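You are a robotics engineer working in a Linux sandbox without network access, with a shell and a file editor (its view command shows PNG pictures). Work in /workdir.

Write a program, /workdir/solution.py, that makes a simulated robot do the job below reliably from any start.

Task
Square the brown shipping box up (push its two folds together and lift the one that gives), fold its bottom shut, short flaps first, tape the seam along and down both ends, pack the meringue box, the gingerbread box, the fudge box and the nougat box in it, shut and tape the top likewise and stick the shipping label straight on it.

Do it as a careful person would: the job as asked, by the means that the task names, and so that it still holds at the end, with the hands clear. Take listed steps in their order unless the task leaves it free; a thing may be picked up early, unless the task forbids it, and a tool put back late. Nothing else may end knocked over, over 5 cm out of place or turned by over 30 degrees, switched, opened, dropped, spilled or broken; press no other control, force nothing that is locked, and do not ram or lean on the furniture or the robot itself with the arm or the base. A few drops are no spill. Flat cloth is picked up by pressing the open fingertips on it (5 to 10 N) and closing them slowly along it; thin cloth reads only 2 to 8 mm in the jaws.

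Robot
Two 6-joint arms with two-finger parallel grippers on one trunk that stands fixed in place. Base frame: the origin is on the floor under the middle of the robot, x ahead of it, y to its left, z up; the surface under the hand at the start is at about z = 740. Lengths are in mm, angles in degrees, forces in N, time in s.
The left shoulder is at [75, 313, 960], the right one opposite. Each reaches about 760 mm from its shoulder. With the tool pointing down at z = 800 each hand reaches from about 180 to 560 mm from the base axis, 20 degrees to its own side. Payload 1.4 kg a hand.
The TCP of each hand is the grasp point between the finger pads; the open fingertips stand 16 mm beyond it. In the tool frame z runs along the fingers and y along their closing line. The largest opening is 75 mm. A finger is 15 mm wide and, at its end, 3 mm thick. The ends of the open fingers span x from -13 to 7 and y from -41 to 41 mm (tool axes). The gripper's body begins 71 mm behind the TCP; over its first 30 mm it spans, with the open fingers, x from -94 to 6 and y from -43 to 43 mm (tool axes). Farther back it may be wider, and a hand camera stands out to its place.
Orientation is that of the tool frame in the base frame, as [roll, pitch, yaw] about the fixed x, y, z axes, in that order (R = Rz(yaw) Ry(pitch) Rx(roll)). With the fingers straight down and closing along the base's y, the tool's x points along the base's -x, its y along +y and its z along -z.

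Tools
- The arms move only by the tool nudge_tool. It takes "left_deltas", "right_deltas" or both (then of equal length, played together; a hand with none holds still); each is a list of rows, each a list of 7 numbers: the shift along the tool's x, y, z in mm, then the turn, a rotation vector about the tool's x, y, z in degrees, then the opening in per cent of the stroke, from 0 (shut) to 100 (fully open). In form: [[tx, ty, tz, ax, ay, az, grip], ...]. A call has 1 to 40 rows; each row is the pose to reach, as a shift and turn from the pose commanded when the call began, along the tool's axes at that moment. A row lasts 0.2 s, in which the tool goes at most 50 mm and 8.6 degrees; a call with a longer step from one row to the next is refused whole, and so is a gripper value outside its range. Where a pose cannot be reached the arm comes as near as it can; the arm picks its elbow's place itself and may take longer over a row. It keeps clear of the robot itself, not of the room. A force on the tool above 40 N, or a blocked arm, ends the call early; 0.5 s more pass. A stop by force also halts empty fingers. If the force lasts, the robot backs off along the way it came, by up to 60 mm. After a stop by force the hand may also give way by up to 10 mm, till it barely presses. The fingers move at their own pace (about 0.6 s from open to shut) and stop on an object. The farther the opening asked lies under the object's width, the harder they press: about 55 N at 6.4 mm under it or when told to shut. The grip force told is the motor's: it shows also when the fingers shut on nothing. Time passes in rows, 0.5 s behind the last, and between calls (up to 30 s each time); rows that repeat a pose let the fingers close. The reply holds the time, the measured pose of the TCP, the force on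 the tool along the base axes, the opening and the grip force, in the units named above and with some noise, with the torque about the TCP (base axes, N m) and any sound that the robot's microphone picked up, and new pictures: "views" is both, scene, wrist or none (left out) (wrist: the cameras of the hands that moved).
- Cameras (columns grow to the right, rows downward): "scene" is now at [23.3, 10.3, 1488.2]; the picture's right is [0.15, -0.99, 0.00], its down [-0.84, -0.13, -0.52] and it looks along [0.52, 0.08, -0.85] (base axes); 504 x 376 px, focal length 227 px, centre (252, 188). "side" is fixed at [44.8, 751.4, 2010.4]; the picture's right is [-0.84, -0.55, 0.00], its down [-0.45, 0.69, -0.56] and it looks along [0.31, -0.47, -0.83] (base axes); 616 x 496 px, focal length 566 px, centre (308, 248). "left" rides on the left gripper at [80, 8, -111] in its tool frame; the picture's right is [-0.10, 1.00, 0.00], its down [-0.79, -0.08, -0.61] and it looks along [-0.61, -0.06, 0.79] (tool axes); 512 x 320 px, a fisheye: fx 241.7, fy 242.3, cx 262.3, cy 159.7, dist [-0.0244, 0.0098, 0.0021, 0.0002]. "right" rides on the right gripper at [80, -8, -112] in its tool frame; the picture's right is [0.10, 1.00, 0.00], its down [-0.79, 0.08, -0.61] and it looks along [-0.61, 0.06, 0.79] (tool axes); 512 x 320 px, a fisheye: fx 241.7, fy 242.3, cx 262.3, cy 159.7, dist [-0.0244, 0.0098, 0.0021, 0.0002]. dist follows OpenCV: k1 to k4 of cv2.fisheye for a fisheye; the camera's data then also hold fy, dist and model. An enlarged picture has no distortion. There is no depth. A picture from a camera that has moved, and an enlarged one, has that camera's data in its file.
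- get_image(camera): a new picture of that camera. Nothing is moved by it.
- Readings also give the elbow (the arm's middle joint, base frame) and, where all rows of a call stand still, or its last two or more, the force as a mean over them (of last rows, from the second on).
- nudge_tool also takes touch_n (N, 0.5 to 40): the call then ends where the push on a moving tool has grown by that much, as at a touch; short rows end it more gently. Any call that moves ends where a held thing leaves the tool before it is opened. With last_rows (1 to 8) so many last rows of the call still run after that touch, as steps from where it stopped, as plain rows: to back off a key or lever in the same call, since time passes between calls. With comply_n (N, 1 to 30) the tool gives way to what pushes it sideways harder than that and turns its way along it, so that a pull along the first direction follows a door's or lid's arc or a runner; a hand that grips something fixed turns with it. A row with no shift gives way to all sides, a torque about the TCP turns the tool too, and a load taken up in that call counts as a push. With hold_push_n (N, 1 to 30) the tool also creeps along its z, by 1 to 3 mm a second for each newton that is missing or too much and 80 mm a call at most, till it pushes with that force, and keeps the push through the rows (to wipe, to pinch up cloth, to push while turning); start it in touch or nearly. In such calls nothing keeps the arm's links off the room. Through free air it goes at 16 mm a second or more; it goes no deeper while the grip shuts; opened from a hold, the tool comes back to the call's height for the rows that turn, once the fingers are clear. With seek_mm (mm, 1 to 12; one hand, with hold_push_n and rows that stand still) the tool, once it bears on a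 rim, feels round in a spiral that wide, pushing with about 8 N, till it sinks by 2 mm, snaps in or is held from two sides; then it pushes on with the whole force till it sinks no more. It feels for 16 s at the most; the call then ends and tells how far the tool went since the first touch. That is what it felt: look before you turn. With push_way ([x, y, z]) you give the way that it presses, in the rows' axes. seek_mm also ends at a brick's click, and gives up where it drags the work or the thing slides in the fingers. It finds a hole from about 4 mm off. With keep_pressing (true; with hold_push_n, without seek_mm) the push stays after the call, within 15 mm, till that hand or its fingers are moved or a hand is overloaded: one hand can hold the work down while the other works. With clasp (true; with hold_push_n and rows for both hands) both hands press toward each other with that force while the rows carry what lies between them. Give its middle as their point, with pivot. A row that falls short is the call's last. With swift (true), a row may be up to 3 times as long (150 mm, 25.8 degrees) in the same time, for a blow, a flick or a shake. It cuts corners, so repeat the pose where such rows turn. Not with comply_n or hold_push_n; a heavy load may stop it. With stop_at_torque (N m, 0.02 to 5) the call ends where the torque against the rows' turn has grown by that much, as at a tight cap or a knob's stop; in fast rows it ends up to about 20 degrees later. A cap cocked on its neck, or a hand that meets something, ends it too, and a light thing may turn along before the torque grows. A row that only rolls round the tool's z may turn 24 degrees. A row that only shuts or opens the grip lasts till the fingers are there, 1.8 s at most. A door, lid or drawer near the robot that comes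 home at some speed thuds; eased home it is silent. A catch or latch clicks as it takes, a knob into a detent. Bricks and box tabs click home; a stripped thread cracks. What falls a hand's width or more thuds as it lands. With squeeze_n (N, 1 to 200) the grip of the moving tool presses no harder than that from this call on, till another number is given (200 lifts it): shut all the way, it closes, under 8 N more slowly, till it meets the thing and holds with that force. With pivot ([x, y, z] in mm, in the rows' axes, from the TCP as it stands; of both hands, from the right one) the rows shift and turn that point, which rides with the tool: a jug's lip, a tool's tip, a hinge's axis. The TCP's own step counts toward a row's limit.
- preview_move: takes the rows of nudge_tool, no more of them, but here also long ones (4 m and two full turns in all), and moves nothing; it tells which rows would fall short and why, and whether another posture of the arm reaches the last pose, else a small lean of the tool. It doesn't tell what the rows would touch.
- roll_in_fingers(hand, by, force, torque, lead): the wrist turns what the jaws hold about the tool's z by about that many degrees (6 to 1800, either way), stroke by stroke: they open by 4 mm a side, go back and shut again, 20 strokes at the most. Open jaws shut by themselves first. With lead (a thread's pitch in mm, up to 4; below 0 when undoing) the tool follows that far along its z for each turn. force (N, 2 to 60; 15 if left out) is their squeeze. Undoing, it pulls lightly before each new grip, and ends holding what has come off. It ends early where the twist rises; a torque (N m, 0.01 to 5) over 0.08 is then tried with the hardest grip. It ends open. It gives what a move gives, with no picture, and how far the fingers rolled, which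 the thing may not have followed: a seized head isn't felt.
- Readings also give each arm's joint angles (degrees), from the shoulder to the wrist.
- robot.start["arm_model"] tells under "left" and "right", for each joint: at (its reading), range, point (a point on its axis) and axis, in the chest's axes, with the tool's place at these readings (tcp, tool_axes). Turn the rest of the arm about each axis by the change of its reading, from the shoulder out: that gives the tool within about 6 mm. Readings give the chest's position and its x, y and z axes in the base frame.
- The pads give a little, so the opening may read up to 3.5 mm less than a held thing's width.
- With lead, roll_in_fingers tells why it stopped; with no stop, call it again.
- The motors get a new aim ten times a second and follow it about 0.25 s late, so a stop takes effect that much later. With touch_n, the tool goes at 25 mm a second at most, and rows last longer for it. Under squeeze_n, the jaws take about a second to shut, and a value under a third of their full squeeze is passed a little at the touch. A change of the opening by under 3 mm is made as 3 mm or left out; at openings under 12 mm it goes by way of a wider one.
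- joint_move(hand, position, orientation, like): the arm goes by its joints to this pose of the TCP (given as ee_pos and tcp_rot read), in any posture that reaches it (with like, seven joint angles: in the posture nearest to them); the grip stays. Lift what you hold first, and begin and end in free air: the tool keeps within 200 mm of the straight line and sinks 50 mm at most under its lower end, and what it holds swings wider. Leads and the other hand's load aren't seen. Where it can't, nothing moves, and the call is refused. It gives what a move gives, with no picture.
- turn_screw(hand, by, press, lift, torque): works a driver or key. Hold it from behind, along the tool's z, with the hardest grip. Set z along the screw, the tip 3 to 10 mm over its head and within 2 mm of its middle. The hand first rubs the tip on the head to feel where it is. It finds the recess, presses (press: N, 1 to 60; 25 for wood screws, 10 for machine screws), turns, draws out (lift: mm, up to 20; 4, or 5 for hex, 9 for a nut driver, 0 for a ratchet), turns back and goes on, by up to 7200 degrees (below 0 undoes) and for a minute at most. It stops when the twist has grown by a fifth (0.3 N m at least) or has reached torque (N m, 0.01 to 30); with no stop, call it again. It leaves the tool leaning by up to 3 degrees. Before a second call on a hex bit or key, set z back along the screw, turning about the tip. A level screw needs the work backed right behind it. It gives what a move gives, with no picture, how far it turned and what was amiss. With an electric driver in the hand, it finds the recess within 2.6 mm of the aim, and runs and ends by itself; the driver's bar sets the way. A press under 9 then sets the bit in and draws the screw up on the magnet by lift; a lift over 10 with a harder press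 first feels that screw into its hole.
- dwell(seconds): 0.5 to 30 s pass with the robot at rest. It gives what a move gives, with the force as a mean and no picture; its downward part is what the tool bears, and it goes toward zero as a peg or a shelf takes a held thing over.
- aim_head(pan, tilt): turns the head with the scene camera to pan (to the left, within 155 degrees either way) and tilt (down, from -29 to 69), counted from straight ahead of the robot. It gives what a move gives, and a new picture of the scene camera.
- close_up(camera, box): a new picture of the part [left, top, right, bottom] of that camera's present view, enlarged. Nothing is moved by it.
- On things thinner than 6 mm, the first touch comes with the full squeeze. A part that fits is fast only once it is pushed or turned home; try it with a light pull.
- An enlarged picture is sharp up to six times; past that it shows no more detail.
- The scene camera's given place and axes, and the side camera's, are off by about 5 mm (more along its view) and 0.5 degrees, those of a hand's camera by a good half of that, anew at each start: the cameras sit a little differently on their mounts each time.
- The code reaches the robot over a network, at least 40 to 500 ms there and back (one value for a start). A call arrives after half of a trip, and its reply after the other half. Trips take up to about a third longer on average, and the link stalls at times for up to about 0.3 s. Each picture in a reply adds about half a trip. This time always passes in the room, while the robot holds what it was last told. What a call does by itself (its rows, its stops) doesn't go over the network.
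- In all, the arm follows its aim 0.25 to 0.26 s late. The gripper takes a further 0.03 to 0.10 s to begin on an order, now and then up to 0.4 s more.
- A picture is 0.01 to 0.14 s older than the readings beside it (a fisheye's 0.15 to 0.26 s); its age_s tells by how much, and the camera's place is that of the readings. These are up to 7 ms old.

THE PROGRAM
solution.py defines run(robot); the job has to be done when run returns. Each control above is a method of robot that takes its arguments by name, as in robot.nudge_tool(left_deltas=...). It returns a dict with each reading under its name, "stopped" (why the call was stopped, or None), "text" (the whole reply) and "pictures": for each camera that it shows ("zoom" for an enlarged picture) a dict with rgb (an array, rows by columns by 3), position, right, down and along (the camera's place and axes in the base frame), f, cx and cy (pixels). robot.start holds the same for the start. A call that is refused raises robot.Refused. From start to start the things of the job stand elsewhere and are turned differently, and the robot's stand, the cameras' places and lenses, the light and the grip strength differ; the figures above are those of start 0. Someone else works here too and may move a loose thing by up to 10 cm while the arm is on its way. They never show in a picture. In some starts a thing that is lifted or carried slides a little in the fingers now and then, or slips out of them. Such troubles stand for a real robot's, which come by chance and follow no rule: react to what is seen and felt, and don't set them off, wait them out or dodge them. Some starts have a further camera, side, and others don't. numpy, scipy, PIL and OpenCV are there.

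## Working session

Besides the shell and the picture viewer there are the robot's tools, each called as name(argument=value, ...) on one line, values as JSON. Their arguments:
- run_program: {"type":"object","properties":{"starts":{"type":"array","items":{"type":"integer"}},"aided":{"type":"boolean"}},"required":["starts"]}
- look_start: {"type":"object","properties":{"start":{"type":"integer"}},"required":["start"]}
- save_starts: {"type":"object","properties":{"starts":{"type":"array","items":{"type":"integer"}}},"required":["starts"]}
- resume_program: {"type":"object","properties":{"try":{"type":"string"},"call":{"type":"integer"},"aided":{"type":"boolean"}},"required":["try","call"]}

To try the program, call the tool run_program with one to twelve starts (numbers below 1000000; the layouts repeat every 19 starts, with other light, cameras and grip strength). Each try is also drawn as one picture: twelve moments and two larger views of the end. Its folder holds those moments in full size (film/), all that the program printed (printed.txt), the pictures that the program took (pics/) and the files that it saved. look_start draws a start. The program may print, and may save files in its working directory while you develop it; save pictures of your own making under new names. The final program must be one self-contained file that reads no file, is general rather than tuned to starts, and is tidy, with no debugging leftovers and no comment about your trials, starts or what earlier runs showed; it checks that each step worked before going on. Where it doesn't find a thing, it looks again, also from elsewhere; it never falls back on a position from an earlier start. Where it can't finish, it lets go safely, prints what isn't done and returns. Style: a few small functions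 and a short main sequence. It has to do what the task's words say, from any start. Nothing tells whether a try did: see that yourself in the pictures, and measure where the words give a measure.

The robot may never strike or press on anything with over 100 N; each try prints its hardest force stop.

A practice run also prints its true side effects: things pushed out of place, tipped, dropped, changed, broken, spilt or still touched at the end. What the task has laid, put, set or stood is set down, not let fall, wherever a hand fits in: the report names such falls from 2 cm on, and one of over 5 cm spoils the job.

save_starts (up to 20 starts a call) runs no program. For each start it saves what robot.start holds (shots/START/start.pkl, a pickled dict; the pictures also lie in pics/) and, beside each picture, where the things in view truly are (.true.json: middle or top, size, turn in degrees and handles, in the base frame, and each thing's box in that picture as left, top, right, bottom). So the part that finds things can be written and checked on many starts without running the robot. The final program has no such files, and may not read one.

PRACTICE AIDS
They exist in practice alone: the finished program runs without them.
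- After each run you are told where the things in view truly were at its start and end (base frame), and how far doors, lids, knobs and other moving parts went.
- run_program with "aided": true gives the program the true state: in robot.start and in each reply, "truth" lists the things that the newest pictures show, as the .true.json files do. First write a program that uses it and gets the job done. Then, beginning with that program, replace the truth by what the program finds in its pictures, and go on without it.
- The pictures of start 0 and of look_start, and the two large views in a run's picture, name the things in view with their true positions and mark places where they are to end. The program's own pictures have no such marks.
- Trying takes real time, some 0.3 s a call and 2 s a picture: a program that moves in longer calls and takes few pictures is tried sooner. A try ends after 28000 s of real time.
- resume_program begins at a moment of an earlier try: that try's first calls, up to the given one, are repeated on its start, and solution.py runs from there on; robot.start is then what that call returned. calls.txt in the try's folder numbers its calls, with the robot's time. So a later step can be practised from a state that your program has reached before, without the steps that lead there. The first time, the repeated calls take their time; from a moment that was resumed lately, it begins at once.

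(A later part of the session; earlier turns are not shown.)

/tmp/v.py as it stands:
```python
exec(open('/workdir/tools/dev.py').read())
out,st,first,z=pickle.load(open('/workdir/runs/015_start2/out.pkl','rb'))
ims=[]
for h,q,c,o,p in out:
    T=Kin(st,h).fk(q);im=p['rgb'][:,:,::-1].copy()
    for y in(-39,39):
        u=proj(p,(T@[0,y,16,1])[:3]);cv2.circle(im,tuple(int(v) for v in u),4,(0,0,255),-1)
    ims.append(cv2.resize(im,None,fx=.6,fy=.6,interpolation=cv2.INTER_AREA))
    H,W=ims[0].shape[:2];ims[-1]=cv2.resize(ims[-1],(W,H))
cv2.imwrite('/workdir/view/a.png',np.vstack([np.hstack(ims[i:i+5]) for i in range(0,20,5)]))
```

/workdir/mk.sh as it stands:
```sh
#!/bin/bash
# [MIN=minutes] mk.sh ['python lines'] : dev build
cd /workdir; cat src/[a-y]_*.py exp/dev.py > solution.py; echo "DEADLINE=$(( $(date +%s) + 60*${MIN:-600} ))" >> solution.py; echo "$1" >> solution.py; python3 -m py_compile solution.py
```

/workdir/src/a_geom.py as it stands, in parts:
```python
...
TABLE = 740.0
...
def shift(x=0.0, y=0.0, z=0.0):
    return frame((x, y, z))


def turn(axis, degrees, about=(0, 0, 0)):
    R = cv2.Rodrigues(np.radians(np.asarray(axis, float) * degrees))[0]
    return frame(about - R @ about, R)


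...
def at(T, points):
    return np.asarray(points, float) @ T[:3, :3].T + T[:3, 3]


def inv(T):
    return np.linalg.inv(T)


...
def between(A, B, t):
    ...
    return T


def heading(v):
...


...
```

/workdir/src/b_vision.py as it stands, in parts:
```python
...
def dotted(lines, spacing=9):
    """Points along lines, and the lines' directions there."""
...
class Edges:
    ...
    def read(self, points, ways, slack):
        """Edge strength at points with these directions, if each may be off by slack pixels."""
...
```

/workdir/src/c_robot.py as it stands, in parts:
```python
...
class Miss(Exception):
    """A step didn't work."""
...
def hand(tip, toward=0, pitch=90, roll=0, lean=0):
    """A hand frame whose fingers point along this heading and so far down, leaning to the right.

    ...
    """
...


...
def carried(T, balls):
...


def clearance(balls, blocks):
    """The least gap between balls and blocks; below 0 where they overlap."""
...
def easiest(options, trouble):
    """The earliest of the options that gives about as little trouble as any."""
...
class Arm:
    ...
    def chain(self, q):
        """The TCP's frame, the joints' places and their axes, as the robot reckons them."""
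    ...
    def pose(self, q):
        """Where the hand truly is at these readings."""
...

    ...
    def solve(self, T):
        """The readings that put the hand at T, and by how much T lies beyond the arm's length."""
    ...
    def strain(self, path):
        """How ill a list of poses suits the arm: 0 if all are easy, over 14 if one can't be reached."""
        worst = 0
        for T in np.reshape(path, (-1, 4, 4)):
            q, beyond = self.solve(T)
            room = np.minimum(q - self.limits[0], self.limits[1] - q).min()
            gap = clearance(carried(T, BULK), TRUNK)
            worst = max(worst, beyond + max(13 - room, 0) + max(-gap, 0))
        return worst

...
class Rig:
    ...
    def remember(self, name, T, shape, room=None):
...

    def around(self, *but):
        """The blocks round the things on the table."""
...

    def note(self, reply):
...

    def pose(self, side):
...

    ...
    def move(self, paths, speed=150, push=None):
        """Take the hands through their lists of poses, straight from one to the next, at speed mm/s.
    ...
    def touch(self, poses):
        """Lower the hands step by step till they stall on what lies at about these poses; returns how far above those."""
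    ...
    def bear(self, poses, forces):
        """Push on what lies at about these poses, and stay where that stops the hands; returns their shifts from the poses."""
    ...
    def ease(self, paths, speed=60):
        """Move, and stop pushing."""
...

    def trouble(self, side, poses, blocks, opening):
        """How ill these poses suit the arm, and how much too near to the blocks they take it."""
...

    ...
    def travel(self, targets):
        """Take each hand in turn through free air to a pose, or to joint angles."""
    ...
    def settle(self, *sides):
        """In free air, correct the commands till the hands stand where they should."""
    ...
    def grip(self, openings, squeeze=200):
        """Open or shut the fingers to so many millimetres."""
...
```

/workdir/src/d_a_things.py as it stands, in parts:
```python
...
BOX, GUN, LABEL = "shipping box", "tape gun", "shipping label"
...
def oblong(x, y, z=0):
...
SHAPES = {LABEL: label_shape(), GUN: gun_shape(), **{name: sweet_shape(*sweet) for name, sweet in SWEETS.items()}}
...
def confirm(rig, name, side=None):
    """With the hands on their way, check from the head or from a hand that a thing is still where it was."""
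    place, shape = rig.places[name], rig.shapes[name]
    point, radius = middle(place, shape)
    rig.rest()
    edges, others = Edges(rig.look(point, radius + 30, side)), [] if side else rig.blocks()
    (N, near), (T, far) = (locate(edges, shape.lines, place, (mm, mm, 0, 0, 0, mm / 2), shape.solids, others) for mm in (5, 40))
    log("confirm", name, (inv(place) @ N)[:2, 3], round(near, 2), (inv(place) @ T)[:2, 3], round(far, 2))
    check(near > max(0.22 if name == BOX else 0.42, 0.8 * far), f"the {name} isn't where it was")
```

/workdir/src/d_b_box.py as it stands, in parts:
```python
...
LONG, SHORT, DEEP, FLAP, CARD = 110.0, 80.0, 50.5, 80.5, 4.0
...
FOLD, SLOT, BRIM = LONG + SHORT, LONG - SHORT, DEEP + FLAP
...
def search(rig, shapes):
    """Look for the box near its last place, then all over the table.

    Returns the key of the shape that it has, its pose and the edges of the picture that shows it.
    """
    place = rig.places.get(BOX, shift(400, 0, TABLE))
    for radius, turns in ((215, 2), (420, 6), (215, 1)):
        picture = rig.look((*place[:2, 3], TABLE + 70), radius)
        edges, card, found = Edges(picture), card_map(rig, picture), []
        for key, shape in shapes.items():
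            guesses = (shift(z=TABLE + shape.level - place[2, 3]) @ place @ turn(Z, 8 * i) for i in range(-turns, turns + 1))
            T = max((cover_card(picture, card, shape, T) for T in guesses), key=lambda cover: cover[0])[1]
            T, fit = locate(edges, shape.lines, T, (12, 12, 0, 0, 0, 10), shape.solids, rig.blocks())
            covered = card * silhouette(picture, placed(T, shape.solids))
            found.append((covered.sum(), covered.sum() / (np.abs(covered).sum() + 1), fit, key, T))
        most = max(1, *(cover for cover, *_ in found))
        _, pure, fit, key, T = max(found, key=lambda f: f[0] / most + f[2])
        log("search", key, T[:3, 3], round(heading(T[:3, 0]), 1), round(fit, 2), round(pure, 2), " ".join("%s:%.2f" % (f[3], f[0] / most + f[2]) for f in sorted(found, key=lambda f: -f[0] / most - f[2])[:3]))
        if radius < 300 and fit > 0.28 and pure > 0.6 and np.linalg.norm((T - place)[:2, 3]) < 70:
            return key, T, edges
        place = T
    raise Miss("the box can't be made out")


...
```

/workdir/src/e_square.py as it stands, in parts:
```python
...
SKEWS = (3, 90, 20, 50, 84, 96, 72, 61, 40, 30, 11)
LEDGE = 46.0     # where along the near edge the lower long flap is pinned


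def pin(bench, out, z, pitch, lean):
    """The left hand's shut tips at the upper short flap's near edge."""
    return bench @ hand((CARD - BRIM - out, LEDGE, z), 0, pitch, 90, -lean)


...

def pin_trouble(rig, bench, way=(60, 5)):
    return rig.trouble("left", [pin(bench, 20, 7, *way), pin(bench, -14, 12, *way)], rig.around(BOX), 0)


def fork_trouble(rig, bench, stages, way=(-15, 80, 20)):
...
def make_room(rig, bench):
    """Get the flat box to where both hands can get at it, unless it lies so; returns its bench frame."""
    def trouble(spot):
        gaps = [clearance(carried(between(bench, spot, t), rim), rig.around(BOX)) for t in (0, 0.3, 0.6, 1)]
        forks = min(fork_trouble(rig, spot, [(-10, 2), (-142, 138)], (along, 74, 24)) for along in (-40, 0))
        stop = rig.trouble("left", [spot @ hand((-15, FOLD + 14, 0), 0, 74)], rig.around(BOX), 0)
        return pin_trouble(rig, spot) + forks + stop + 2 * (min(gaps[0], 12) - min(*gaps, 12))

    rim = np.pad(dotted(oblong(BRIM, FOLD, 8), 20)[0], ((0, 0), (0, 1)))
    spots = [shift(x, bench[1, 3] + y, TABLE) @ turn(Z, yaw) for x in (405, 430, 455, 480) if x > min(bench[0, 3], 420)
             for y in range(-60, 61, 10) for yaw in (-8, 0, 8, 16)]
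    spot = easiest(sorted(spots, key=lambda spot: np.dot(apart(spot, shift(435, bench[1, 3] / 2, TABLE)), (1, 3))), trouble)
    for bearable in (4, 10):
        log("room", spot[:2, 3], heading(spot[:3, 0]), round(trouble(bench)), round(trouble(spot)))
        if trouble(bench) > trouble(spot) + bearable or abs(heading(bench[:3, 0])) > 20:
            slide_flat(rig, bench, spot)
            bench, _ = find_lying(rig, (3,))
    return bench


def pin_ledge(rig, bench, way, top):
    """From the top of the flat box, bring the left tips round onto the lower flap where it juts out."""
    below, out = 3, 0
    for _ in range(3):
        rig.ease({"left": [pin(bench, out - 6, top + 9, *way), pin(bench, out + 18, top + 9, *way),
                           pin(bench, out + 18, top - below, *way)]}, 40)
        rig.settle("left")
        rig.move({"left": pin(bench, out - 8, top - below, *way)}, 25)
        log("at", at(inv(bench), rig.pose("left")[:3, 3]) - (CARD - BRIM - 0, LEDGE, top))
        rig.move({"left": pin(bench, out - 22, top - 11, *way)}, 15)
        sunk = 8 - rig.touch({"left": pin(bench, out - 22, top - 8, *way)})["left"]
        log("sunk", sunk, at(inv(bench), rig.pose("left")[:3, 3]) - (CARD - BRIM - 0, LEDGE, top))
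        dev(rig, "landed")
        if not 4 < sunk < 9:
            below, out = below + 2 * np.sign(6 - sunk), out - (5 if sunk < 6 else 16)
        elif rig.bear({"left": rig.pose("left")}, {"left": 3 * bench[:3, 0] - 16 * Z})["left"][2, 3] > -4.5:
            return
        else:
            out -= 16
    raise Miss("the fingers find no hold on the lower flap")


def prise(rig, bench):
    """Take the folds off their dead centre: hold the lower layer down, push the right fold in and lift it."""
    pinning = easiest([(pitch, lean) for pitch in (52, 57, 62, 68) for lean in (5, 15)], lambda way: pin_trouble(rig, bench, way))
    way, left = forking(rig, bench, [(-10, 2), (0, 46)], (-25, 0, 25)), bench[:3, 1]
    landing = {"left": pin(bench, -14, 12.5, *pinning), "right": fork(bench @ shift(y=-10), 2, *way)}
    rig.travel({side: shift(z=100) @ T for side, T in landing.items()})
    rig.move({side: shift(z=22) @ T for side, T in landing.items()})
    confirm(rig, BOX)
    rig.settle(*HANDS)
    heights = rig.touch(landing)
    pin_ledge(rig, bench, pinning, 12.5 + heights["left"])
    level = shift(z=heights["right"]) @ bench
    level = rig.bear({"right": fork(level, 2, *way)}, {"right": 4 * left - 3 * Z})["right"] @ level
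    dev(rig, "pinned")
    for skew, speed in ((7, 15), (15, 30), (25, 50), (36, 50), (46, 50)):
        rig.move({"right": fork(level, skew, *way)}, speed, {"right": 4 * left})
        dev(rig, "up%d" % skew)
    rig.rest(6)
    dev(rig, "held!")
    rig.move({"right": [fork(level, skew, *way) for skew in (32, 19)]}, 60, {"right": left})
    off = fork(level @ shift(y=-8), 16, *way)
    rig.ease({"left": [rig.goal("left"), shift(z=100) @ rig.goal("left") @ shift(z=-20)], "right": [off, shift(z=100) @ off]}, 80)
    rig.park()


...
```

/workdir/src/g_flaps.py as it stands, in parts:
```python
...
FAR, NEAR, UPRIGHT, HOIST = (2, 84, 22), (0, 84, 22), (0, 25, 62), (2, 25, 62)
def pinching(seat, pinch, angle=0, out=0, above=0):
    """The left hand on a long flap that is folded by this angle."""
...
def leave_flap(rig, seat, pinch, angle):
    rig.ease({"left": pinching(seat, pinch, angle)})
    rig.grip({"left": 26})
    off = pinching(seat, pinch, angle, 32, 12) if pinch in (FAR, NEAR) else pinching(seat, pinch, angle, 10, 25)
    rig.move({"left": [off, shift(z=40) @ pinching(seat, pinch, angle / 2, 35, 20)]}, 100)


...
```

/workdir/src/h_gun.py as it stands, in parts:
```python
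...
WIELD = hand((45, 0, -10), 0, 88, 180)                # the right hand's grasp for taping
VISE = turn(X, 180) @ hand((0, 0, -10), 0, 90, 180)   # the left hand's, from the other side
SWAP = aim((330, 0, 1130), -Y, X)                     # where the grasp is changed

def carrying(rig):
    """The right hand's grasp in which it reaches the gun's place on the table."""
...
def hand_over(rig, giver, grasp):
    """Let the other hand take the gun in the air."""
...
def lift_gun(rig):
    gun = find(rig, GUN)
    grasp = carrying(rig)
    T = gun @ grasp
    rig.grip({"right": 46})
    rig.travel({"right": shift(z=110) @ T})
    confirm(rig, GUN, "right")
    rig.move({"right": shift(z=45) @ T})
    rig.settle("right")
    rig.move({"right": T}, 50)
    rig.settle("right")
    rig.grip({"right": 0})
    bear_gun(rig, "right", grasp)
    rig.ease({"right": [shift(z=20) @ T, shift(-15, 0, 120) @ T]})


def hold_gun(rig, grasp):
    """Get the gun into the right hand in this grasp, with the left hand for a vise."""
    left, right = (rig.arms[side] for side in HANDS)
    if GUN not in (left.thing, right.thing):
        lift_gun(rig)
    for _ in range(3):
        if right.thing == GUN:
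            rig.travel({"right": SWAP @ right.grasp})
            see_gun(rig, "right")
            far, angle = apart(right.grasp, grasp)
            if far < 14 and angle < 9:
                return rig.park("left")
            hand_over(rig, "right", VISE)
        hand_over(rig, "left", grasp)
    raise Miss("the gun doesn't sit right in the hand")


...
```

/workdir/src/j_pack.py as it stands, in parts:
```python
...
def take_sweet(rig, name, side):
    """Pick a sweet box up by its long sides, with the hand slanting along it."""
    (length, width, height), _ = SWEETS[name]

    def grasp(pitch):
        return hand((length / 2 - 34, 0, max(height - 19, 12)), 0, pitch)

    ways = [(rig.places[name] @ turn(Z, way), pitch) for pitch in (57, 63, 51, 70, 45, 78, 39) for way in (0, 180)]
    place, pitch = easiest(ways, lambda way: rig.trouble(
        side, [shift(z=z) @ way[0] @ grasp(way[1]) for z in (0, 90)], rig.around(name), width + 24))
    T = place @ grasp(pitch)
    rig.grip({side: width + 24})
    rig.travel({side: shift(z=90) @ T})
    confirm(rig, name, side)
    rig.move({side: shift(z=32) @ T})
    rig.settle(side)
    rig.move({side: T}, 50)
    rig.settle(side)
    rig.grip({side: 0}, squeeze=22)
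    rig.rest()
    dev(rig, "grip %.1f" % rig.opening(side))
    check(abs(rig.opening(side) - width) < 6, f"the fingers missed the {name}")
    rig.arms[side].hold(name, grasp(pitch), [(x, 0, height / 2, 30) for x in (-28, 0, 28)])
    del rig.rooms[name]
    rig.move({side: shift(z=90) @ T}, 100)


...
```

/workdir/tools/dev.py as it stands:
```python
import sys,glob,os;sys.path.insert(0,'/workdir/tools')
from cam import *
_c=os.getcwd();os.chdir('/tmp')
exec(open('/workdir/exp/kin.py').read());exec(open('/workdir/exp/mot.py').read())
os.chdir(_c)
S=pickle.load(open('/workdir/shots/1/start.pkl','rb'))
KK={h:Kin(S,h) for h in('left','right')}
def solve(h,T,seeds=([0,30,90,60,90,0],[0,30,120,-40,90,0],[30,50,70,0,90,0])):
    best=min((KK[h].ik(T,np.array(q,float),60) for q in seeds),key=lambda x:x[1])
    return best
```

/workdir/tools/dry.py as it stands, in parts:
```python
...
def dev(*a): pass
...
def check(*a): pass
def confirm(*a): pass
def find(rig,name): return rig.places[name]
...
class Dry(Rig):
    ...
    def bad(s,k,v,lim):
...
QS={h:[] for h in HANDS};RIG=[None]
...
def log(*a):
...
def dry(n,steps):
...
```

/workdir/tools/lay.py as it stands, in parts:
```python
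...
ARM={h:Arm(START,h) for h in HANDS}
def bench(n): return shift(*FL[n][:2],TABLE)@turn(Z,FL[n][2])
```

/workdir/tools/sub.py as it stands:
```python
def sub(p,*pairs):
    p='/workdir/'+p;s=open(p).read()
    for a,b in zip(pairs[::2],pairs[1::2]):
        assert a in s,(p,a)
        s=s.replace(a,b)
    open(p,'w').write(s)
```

```bash
cd /workdir && cat > /tmp/ed.py <<'EOF'
exec(open('tools/sub.py').read())
sub('src/e_square.py',
'LEDGE = 46.0 ','LEDGE = 60.0 ',
'''def pin(bench, out, z, pitch, lean):
    """The left hand's shut tips at the upper short flap's near edge."""
    return bench @ hand((CARD - BRIM - out, LEDGE, z), 0, pitch, 90, -lean)
''','''def pin(bench, out, z, roll, lean):
    """The left hand's shut tips, nearly upright, with their flush side so far from the upper short flap's near edge."""
    return bench @ hand((CARD - BRIM - 5.5 - out, LEDGE, z), 0, 76 - 0.3 * (155 - roll), roll, -lean)
''',
'''def pin_trouble(rig, bench, way=(60, 5)):
    return rig.trouble("left", [pin(bench, 20, 7, *way), pin(bench, -14, 12, *way)], rig.around(BOX), 0)
''','''def pin_trouble(rig, bench, way):
    return rig.trouble("left", [pin(bench, 14, 5, *way), pin(bench, -20, 12, *way)], rig.around(BOX), 0)
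''',
'return pin_trouble(rig, spot) + forks','return min(pin_trouble(rig, spot, (roll, 5)) for roll in (150, 130)) + forks',
'''    below, out = 3, 0
    for _ in range(3):
        rig.ease({"left": [pin(bench, out - 6, top + 9, *way), pin(bench, out + 18, top + 9, *way),
                           pin(bench, out + 18, top - below, *way)]}, 40)
        rig.settle("left")
        rig.move({"left": pin(bench, out - 8, top - below, *way)}, 25)
        log("at", at(inv(bench), rig.pose("left")[:3, 3]) - (CARD - BRIM - 0, LEDGE, top))
        rig.move({"left": pin(bench, out - 22, top - 11, *way)}, 15)
        sunk = 8 - rig.touch({"left": pin(bench, out - 22, top - 8, *way)})["left"]
        log("sunk", sunk, at(inv(bench), rig.pose("left")[:3, 3]) - (CARD - BRIM - 0, LEDGE, top))
        dev(rig, "landed")
        if not 4 < sunk < 9:
            below, out = below + 2 * np.sign(6 - sunk), out - (5 if sunk < 6 else 16)
        elif rig.bear({"left": rig.pose("left")}, {"left": 3 * bench[:3, 0] - 16 * Z})["left"][2, 3] > -4.5:
            return
        else:
            out -= 16
    raise Miss("the fingers find no hold on the lower flap")
''','''    def note(tag):
        log(tag, at(inv(bench), rig.pose("left")[:3, 3]) - (CARD - BRIM - 5.5, LEDGE, top))
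        dev(rig, tag, rig.pose("left")[:3, 3], 60)

    rig.ease({"left": [pin(bench, -18, top + 9, *way), pin(bench, 12, top + 9, *way), pin(bench, 12, top - 7, *way)]}, 40)
    rig.settle("left")
    note("outside")
    for out in (3, -8):
        rig.move({"left": pin(bench, out, top - 7, *way)}, 25)
        rig.settle("left")
        note("at")
    rig.touch({"left": pin(bench, -12, top - 8, *way)})
    note("landed")
    rig.bear({"left": rig.pose("left")}, {"left": 1.5 * bench[:3, 0] - 16 * Z})
    note("bearing")
''',
'''    pinning = easiest([(pitch, lean) for pitch in (52, 57, 62, 68) for lean in (5, 15)], lambda way: pin_trouble(rig, bench, way))
''','''    pinning = easiest([(roll, lean) for roll in (155, 145, 135, 125) for lean in (0, 10)], lambda way: pin_trouble(rig, bench, way))
''',
'[(-10, 2), (0, 46)]','[(-10, 2), (0, 42)]',
'pin(bench, -14, 12.5, *pinning)','pin(bench, -20, 12.5, *pinning)',
'(25, 50), (36, 50), (46, 50))','(25, 50), (34, 50), (42, 50))',
)
sub('src/h_gun.py',
'''VISE = turn(X, 180) @ hand((0, 0, -10), 0, 90, 180)   # the left hand's, from the other side
''','''VISE = turn(X, 180) @ hand((0, 0, -10), 0, 90, 180)   # the left hand's, from the other side
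''',
'hand_over(rig, "right", VISE)','hand_over(rig, "right", shift(min(right.grasp[0, 3] - 46, 0)) @ VISE)',
'''    gun = find(rig, GUN)
    grasp = carrying(rig)
    T = gun @ grasp
    rig.grip({"right": 46})
    rig.travel({"right": shift(z=110) @ T})
    confirm(rig, GUN, "right")
''','''    gun = find(rig, GUN)
    grasp = carrying(rig)
    rig.grip({"right": 46})
    rig.travel({"right": shift(z=110) @ gun @ grasp})
    T = rig.remember(GUN, confirm(rig, GUN, "right"), SHAPES[GUN]) @ grasp
''')
sub('src/d_a_things.py',
'''check from the head or from a hand that a thing is still where it was."""''','''check from the head or from a hand that a thing is still there; returns how it shows."""''',
'''f"the {name} isn't where it was")
''','''f"the {name} isn't where it was")
    return N
''')
sub('src/j_pack.py',
'''    T = place @ grasp(pitch)
    rig.grip({side: width + 24})
    rig.travel({side: shift(z=90) @ T})
    confirm(rig, name, side)
''','''    rig.grip({side: width + 24})
    rig.travel({side: shift(z=90) @ place @ grasp(pitch)})
    T = confirm(rig, name, side) @ inv(rig.places[name]) @ place @ grasp(pitch)
''')
sub('src/g_flaps.py',
'''    off = pinching(seat, pinch, angle, 32, 12) if pinch in (FAR, NEAR) else pinching(seat, pinch, angle, 10, 25)
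    rig.move({"left": [off, shift(z=40) @ pinching(seat, pinch, angle / 2, 35, 20)]}, 100)
''','''    rig.move({"left": [pinching(seat, pinch, angle, 20, 24), shift(z=40) @ pinching(seat, pinch, angle / 2, 22, 30)]}, 100)
''')
sub('src/d_b_box.py','pure > 0.6','pure > 0.5')
sub('src/c_robot.py','room = np.minimum(q - self.limits[0], self.limits[1] - q).min()','room = min(np.minimum(q - self.limits[0], self.limits[1] - q).min(), q[2] - 14)')
EOF
python3 /tmp/ed.py && cat tools/lay.py && E=8 python3 tools/dry.py 'range(19)' '[3]'
```

```text
exec(open('/workdir/tools/v.py').read())
def log(*a): pass
FL={0:(466,5,-29),1:(478,100,0),2:(366,55,7),3:(444,-25,11),4:(378,-50,0),5:(374,-71,28),6:(359,-114,-29),7:(514,104,-13),8:(426,-157,13),9:(438,53,-34),10:(271,66,8),11:(428,50,0),12:(447,-40,16),13:(347,32,-1),14:(466,-9,17),15:(428,50,0),16:(486,-31,-4),17:(469,-58,16),18:(378,50,0)}
def truth(n):
    T={}
    for f in glob.glob(f'/workdir/shots/{n}/pics/*.true.json'):
        d=json.load(open(f))
        for t in (d if isinstance(d,list) else d['things']): T[t['name']]=t
    return T
START=pickle.load(open('/workdir/shots/1/start.pkl','rb'))
ARM={h:Arm(START,h) for h in HANDS}
def bench(n): return shift(*FL[n][:2],TABLE)@turn(Z,FL[n][2])
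0  ['(array([430.,   5.]), np.float64(-8.0), 20, 0)', '(array([430.,   5.]), np.float64(-8.0), 0, 0)']
1  ['(array([430.,  60.]), np.float64(0.0), 8, 0)', '(array([430.,  60.]), np.float64(0.0), 0, 0)']
2  ['(array([405.,  55.]), np.float64(0.0), 47, 0)', '(array([405.,  55.]), np.float64(0.0), 0, 0)']
3  ['(array([430.,  -5.]), np.float64(0.0), 12, 0)', '(array([430.,  -5.]), np.float64(0.0), 0, 0)']
4  ['(array([405., -30.]), np.float64(0.0), 25, 0)', '(array([405., -30.]), np.float64(0.0), 0, 0)']
5  ['(array([405., -41.]), np.float64(0.0), 75, 0)', '(array([405., -41.]), np.float64(0.0), 0, 0)']
6  ['(array([405., -84.]), np.float64(-8.0), 23, 0)', '(array([405., -84.]), np.float64(-8.0), 0, 0)']
7 3square l-shi 1 erect:150; 3square l-reach -8 erect:164; 3square l-limit 0 erect:164 ['3square  29', '(array([480.,  64.]), np.float64(-8.0), 27, 26)', '(array([480.,  64.]), np.float64(-8.0), 27, 26)', '3square [125, 0] 15', '3square [-15, 85] 10']
8  ['(array([430., -97.]), np.float64(0.0), 9, 0)', '(array([430., -97.]), np.float64(0.0), 0, 0)']
9  ['(array([430.,  53.]), np.float64(0.0), 36, 0)', '(array([430.,  53.]), np.float64(0.0), 0, 0)']
10  ['(array([430.,  36.]), np.float64(0.0), 86, 0)', '(array([430.,  36.]), np.float64(0.0), 0, 0)']
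11  ['(array([430.,  50.]), np.float64(0.0), 0, 0)', '(array([430.,  50.]), np.float64(0.0), 0, 0)']
12  ['(array([430., -40.]), np.float64(0.0), 16, 0)', '(array([430., -40.]), np.float64(0.0), 0, 0)']
13  ['(array([405.,  42.]), np.float64(0.0), 48, 7)', '(array([405.,  42.]), np.float64(0.0), 0, 0)']
14  ['(array([430.,  -9.]), np.float64(0.0), 32, 0)', '(array([430.,  -9.]), np.float64(0.0), 0, 0)']
15  ['(array([430.,  20.]), np.float64(-8.0), 4, 0)', '(array([430.,  20.]), np.float64(-8.0), 4, 0)']
16  ['(array([430., -31.]), np.float64(8.0), 19, 0)', '(array([430., -31.]), np.float64(8.0), 0, 0)']
17  ['3square  10', '(array([480., -28.]), np.float64(0.0), 14, 9)', '(array([480., -28.]), np.float64(0.0), 3, 3)']
18  ['(array([455.,  40.]), np.float64(8.0), 25, 0)', '(array([455.,  40.]), np.float64(8.0), 0, 0)']
```

```bash
cd /workdir && cat > /tmp/l7.py <<'EOF'
import sys; sys.argv=['x']
exec(open('/workdir/tools/dry.py').read())
n=7
g=RIG[0]=Dry(n); B=bench(n)
for k,T in g.places.items(): print(k,T[:3,3].round(),round(heading(T[:3,0])))
rim = np.pad(dotted(oblong(BRIM, FOLD, 8), 20)[0], ((0, 0), (0, 1)))
for x in (405,430,455,480,505):
  for y in (0,20,40,60,80):
    out=[]
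    for yaw in (-16,-8,0,8):
        spot=shift(x,y,TABLE)@turn(Z,yaw)
        gaps = [clearance(carried(between(B, spot, t), rim), g.around(BOX)) for t in (0, 0.3, 0.6, 1)]
        forks = min(fork_trouble(g, spot, [(-10, 2), (-142, 138)], (along, 74, 24)) for along in (-40, 0))
        stop = g.trouble("left", [spot @ hand((-15, FOLD + 14, 0), 0, 74)], g.around(BOX), 0)
        p=min(pin_trouble(g, spot, (roll, 5)) for roll in (150, 130))
        out.append('p%2.0f f%2.0f s%2.0f g%3.0f'%(p,forks,stop,min(gaps)))
    print(x,y,' | '.join(out))
EOF
python3 /tmp/l7.py
```

```text
meringue box [358. 310. 740.] -98
gingerbread box [444. 474. 740.] 68
fudge box [ 325. -419.  740.] 121
nougat box [ 454. -434.  740.] 166
shipping label [564. 388. 815.] -8
tape gun [ 414. -250.  769.] 19
shipping box [514. 104. 740.] -13
405 0 p 0 f 0 s 0 g -3 | p 0 f 0 s 0 g -3 | p 0 f 7 s 0 g -3 | p 9 f11 s 0 g -5
405 20 p 0 f 0 s 0 g -3 | p 0 f 0 s 0 g -3 | p 0 f 0 s 0 g -3 | p 9 f 1 s 0 g -6
405 40 p 0 f 0 s 0 g -8 | p 0 f 0 s 0 g -8 | p 0 f 0 s10 g -5 | p 9 f 0 s 9 g -7
405 60 p 2 f 0 s 0 g -8 | p 0 f 0 s 0 g -8 | p 0 f 0 s17 g -8 | p 9 f 0 s25 g -8
405 80 p 5 f 0 s 0 g -8 | p 1 f 0 s 0 g -8 | p 0 f 0 s20 g -8 | p 9 f 0 s39 g -8
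430 0 p 0 f 0 s 0 g -3 | p 0 f 2 s 0 g -3 | p 0 f11 s 0 g -3 | p 0 f17 s 0 g -3
430 20 p 0 f 0 s 0 g -3 | p 0 f 0 s 0 g -3 | p 0 f 0 s 0 g -3 | p 0 f 7 s 0 g -3
430 40 p 0 f 0 s 0 g -3 | p 0 f 0 s 0 g -7 | p 0 f 0 s 0 g -7 | p 0 f 3 s 5 g -2
430 60 p 4 f 0 s 0 g -8 | p 0 f 0 s 0 g -8 | p 0 f 0 s 0 g -8 | p 0 f 3 s20 g -8
430 80 p 7 f 0 s 0 g -8 | p 0 f 0 s 0 g -8 | p 0 f 0 s 0 g -8 | p 0 f 0 s23 g -8
455 0 p 0 f 0 s 0 g -3 | p 0 f 9 s 0 g -3 | p 0 f14 s 0 g -3 | p 0 f25 s 0 g -3
455 20 p 0 f 0 s 0 g -3 | p 0 f 0 s 0 g -3 | p 0 f 6 s 0 g -3 | p 0 f18 s 0 g -3
455 40 p 3 f 0 s 0 g -3 | p 0 f 0 s 0 g -3 | p 0 f 0 s 0 g -3 | p 0 f19 s 0 g -3
455 60 p 7 f 0 s 0 g -3 | p 0 f 0 s 0 g -6 | p 0 f 0 s 0 g -8 | p 0 f19 s 0 g -8
455 80 p10 f 0 s 0 g -4 | p 0 f 0 s 0 g -8 | p 0 f 0 s 0 g -8 | p 0 f16 s 0 g -8
480 0 p 1 f 1 s 0 g -3 | p 0 f11 s 0 g -8 | p 0 f22 s 0 g -5 | p 0 f23 s 0 g -3
480 20 p 3 f 0 s 0 g -3 | p 0 f 1 s 0 g -3 | p 0 f12 s 0 g -3 | p 0 f32 s 0 g -3
480 40 p 6 f 0 s 0 g -3 | p 0 f 0 s 0 g -3 | p 0 f18 s 0 g -3 | p 0 f29 s 0 g -3
480 60 p10 f 0 s 0 g -3 | p 0 f 0 s 0 g  1 | p 0 f17 s 0 g  2 | p 0 f33 s 0 g -3
480 80 p13 f 0 s 0 g  5 | p 0 f 0 s 0 g -3 | p 0 f10 s 0 g -8 | p 0 f20 s 0 g -8
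505 0 p 3 f 7 s 0 g -8 | p 0 f15 s 0 g -8 | p 0 f19 s 0 g -7 | p 0 f37 s 0 g -3
505 20 p 6 f 0 s 0 g -3 | p 0 f 7 s 0 g -3 | p 0 f29 s 0 g -3 | p 0 f33 s 0 g -3
505 40 p 9 f 0 s 0 g -3 | p 0 f12 s 0 g -3 | p 0 f27 s 0 g -3 | p 0 f33 s 0 g -3
505 60 p12 f 0 s 0 g -3 | p 0 f10 s 0 g  3 | p 0 f26 s 0 g  5 | p 0 f32 s 0 g  3
505 80 p15 f 0 s 0 g 12 | p 2 f 1 s 0 g 22 | p 0 f19 s 0 g -2 | p 0 f23 s 0 g  1
```

```bash
cd /workdir && cat > /tmp/ed.py <<'EOF'
exec(open('tools/sub.py').read())
sub('src/e_square.py','for x in (405, 430, 455, 480) if','for x in range(405, 510, 25) if','for roll in (155, 145, 135, 125) for','for roll in range(155, 110, -10) for')
EOF
python3 /tmp/ed.py && E=8 python3 tools/dry.py '[7,17,1,16]' '[3]'; E=12 python3 tools/dry.py '[0,6,7,14,16]' 'range(4,19)'
```

```text
7  ['(array([505.,  84.]), np.float64(-8.0), 27, 3)', '(array([505.,  84.]), np.float64(-8.0), 3, 3)']
17  ['3square  10', '(array([480., -28.]), np.float64(0.0), 14, 9)', '(array([480., -28.]), np.float64(0.0), 3, 3)']
1  ['(array([430.,  60.]), np.float64(0.0), 8, 0)', '(array([430.,  60.]), np.float64(0.0), 0, 0)']
16  ['(array([430., -31.]), np.float64(8.0), 19, 0)', '(array([430., -31.]), np.float64(8.0), 0, 0)']Traceback (most recent call last):
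  File "/workdir/tools/dry.py", line 88, in <module>
    g=dry(n,eval(sys.argv[2]) if len(sys.argv)>2 else range(30))
  File "/workdir/tools/dry.py", line 80, in dry
    if i in steps: step(g,*a)
                   ~~~~^^^^^^
  File "/workdir/src/i_tape.py", line 146, in tape
    hold_gun(rig, WIELD)
    ~~~~~~~~^^^^^^^^^^^^
  File "/workdir/src/h_gun.py", line 73, in hold_gun
    lift_gun(rig)
    ~~~~~~~~^^^^^
  File "/workdir/src/h_gun.py", line 59, in lift_gun
    T = rig.remember(GUN, confirm(rig, GUN, "right"), SHAPES[GUN]) @ grasp
        ~~~~~~~~~~~~^^^^^^^^^^^^^^^^^^^^^^^^^^^^^^^^^^^^^^^^^^^^^^
  File "/workdir/src/c_robot.py", line 198, in remember
    self.places[name], self.shapes[name], self.rooms[name] = T, shape, placed(T, room or shape.solids)
                                                                       ~~~~~~^^^^^^^^^^^^^^^^^^^^^^^^^
  File "/workdir/src/a_geom.py", line 93, in placed
    return [(T @ B, half) for B, half in blocks]
             ~~^~~
ValueError: matmul: Input operand 0 does not have enough dimensions (has 0, gufunc core with signature (n?,k),(k,m?)->(n?,m?) requires 1)
```

```bash
cd /workdir && sed -i 's/^def confirm(\*a): pass/def confirm(rig,name,*a): return rig.places[name]/' tools/dry.py && E=12 python3 tools/dry.py '[0,6,7,14,16]' 'range(4,19)'; MIN=40 ./mk.sh 'ALL={"square_up"};TRIES=3'
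```

```text
0 4stand_ l-reach -9 leave_flap:40; 4stand_ l-limit 0 leave_flap:40; 7tape r-easel -32 lift_gun:66; 8put_gu r-easel -34 put_gun:94; 16tape r-easel -32 lift_gun:66; 17put_gu r-easel -34 put_gun:94 
6 4stand_ l-reach -19 leave_flap:40; 4stand_ l-limit 0 leave_flap:40; 7tape l-reach -1 hold_down:31; 7tape l-limit 0 hold_down:31; 16tape r-limit 1 roll:67 
7 4stand_ l-reach -4 leave_flap:40; 4stand_ l-limit 0 leave_flap:40 
14 4stand_ l-reach -9 leave_flap:40; 4stand_ l-limit 0 leave_flap:40 ['8put_gu  19']
16 4stand_ l-reach -9 leave_flap:40; 4stand_ l-limit 0 leave_flap:40; 18stick_ arms -9 dab:49 
```

```bash
cd /workdir && cat > /tmp/ed.py <<'EOF'
exec(open('tools/sub.py').read())
sub('src/g_flaps.py','''    rig.move({"left": [pinching(seat, pinch, angle, 20, 24), shift(z=40) @ pinching(seat, pinch, angle / 2, 22, 30)]}, 100)
''','''    clear = shift(z=12 + 0.6 * angle) @ pinching(seat, pinch, angle / 2, 22 + 30 * (pinch == HOIST), 30)
    rig.move({"left": [pinching(seat, pinch, angle, 20, 24), clear]}, 100)
''')
EOF
python3 /tmp/ed.py; cat > /tmp/el.py <<'EOF'
import sys; sys.argv=['x']
exec(open('/workdir/tools/dry.py').read())
_p=Dry.play
def play(s,c,**o):
    for h in c:
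        for q in QS[h]: s.bad(h[0]+'-elbow',q[2],24)
    _p(s,c,**o)
Dry.play=play
for n in (0,6,7,14,8,10):
    g=dry(n,range(3,19)); print(n,'; '.join(f'{s} {k} {v:.0f} {w}' for (s,k),(v,w) in g.worst.items()))
EOF
python3 /tmp/el.py
```

```text
0 7tape r-easel -32 lift_gun:66; 8put_gu r-easel -34 put_gun:94; 16tape r-easel -32 lift_gun:66; 17put_gu r-easel -34 put_gun:94
6 7tape l-reach -1 hold_down:31; 7tape l-limit 0 hold_down:31; 16tape r-limit 1 roll:67
7 
14 
8 7tape r-easel -19 lift_gun:66; 7tape l-reach -1 hold_down:31; 7tape l-limit 0 hold_down:31; 8put_gu r-easel -22 put_gun:94; 16tape r-easel -19 lift_gun:66; 17put_gu r-easel -22 put_gun:94
10 
```

```bash
cd /workdir && python3 - <<'EOF'
exec(open('/workdir/tools/lay.py').read())
a=ARM['right'];print(a.limits)
for e in (0,5,10,15,19,22,25,30,35,40):
    q=np.array([0,40,e,40,90,0.]);T=a.pose(q);print(e,a.solve(T), np.linalg.norm(a.chain(q)[1][3]-a.chain(q)[1][1]))
EOF
```

```text
[[-147.  -87.    3.  -87.    3. -117.]
 [ 172.  117.  174.   87.  177.  117.]]
0 (array([-0. , 26.6, 27.4, 26. , 90. ,  0. ]), 0.3162305989189633) 512.5975563343184
5 (array([-0. , 31.5, 22.4, 31.1, 90. ,  0. ]), 2.5219644429606376) 514.8024143755239
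10 (array([-0. , 36.4, 17.3, 36.3, 90. ,  0. ]), 3.7482151772674968) 516.0278337035584
15 (array([-0. , 40.3, 14.4, 40.3, 90. , -0. ]), 3.9926448980567955) 516.271477984386
19 (array([-0. , 40.1, 18.9, 40.1, 90. , -0. ]), 3.4809014489424897) 515.7591402858664
22 (array([-0. , 40. , 21.9, 40. , 90. , -0. ]), 2.6848565298397205) 514.9626700540545
25 (array([-0. , 40. , 24.9, 40. , 90. , -0. ]), 1.536050012878917) 513.8134560174275
30 (array([-0., 40., 30., 40., 90., -0.]), 0) 511.11647615463824
35 (array([-0., 40., 35., 40., 90., -0.]), 0) 507.4470852509212
40 (array([-0., 40., 40., 40., 90., -0.]), 0) 502.8122797575382
```

```bash
cd /workdir && MIN=42 ./mk.sh 'ALL={"square_up"};TRIES=3'
```

```text
(no output)
```

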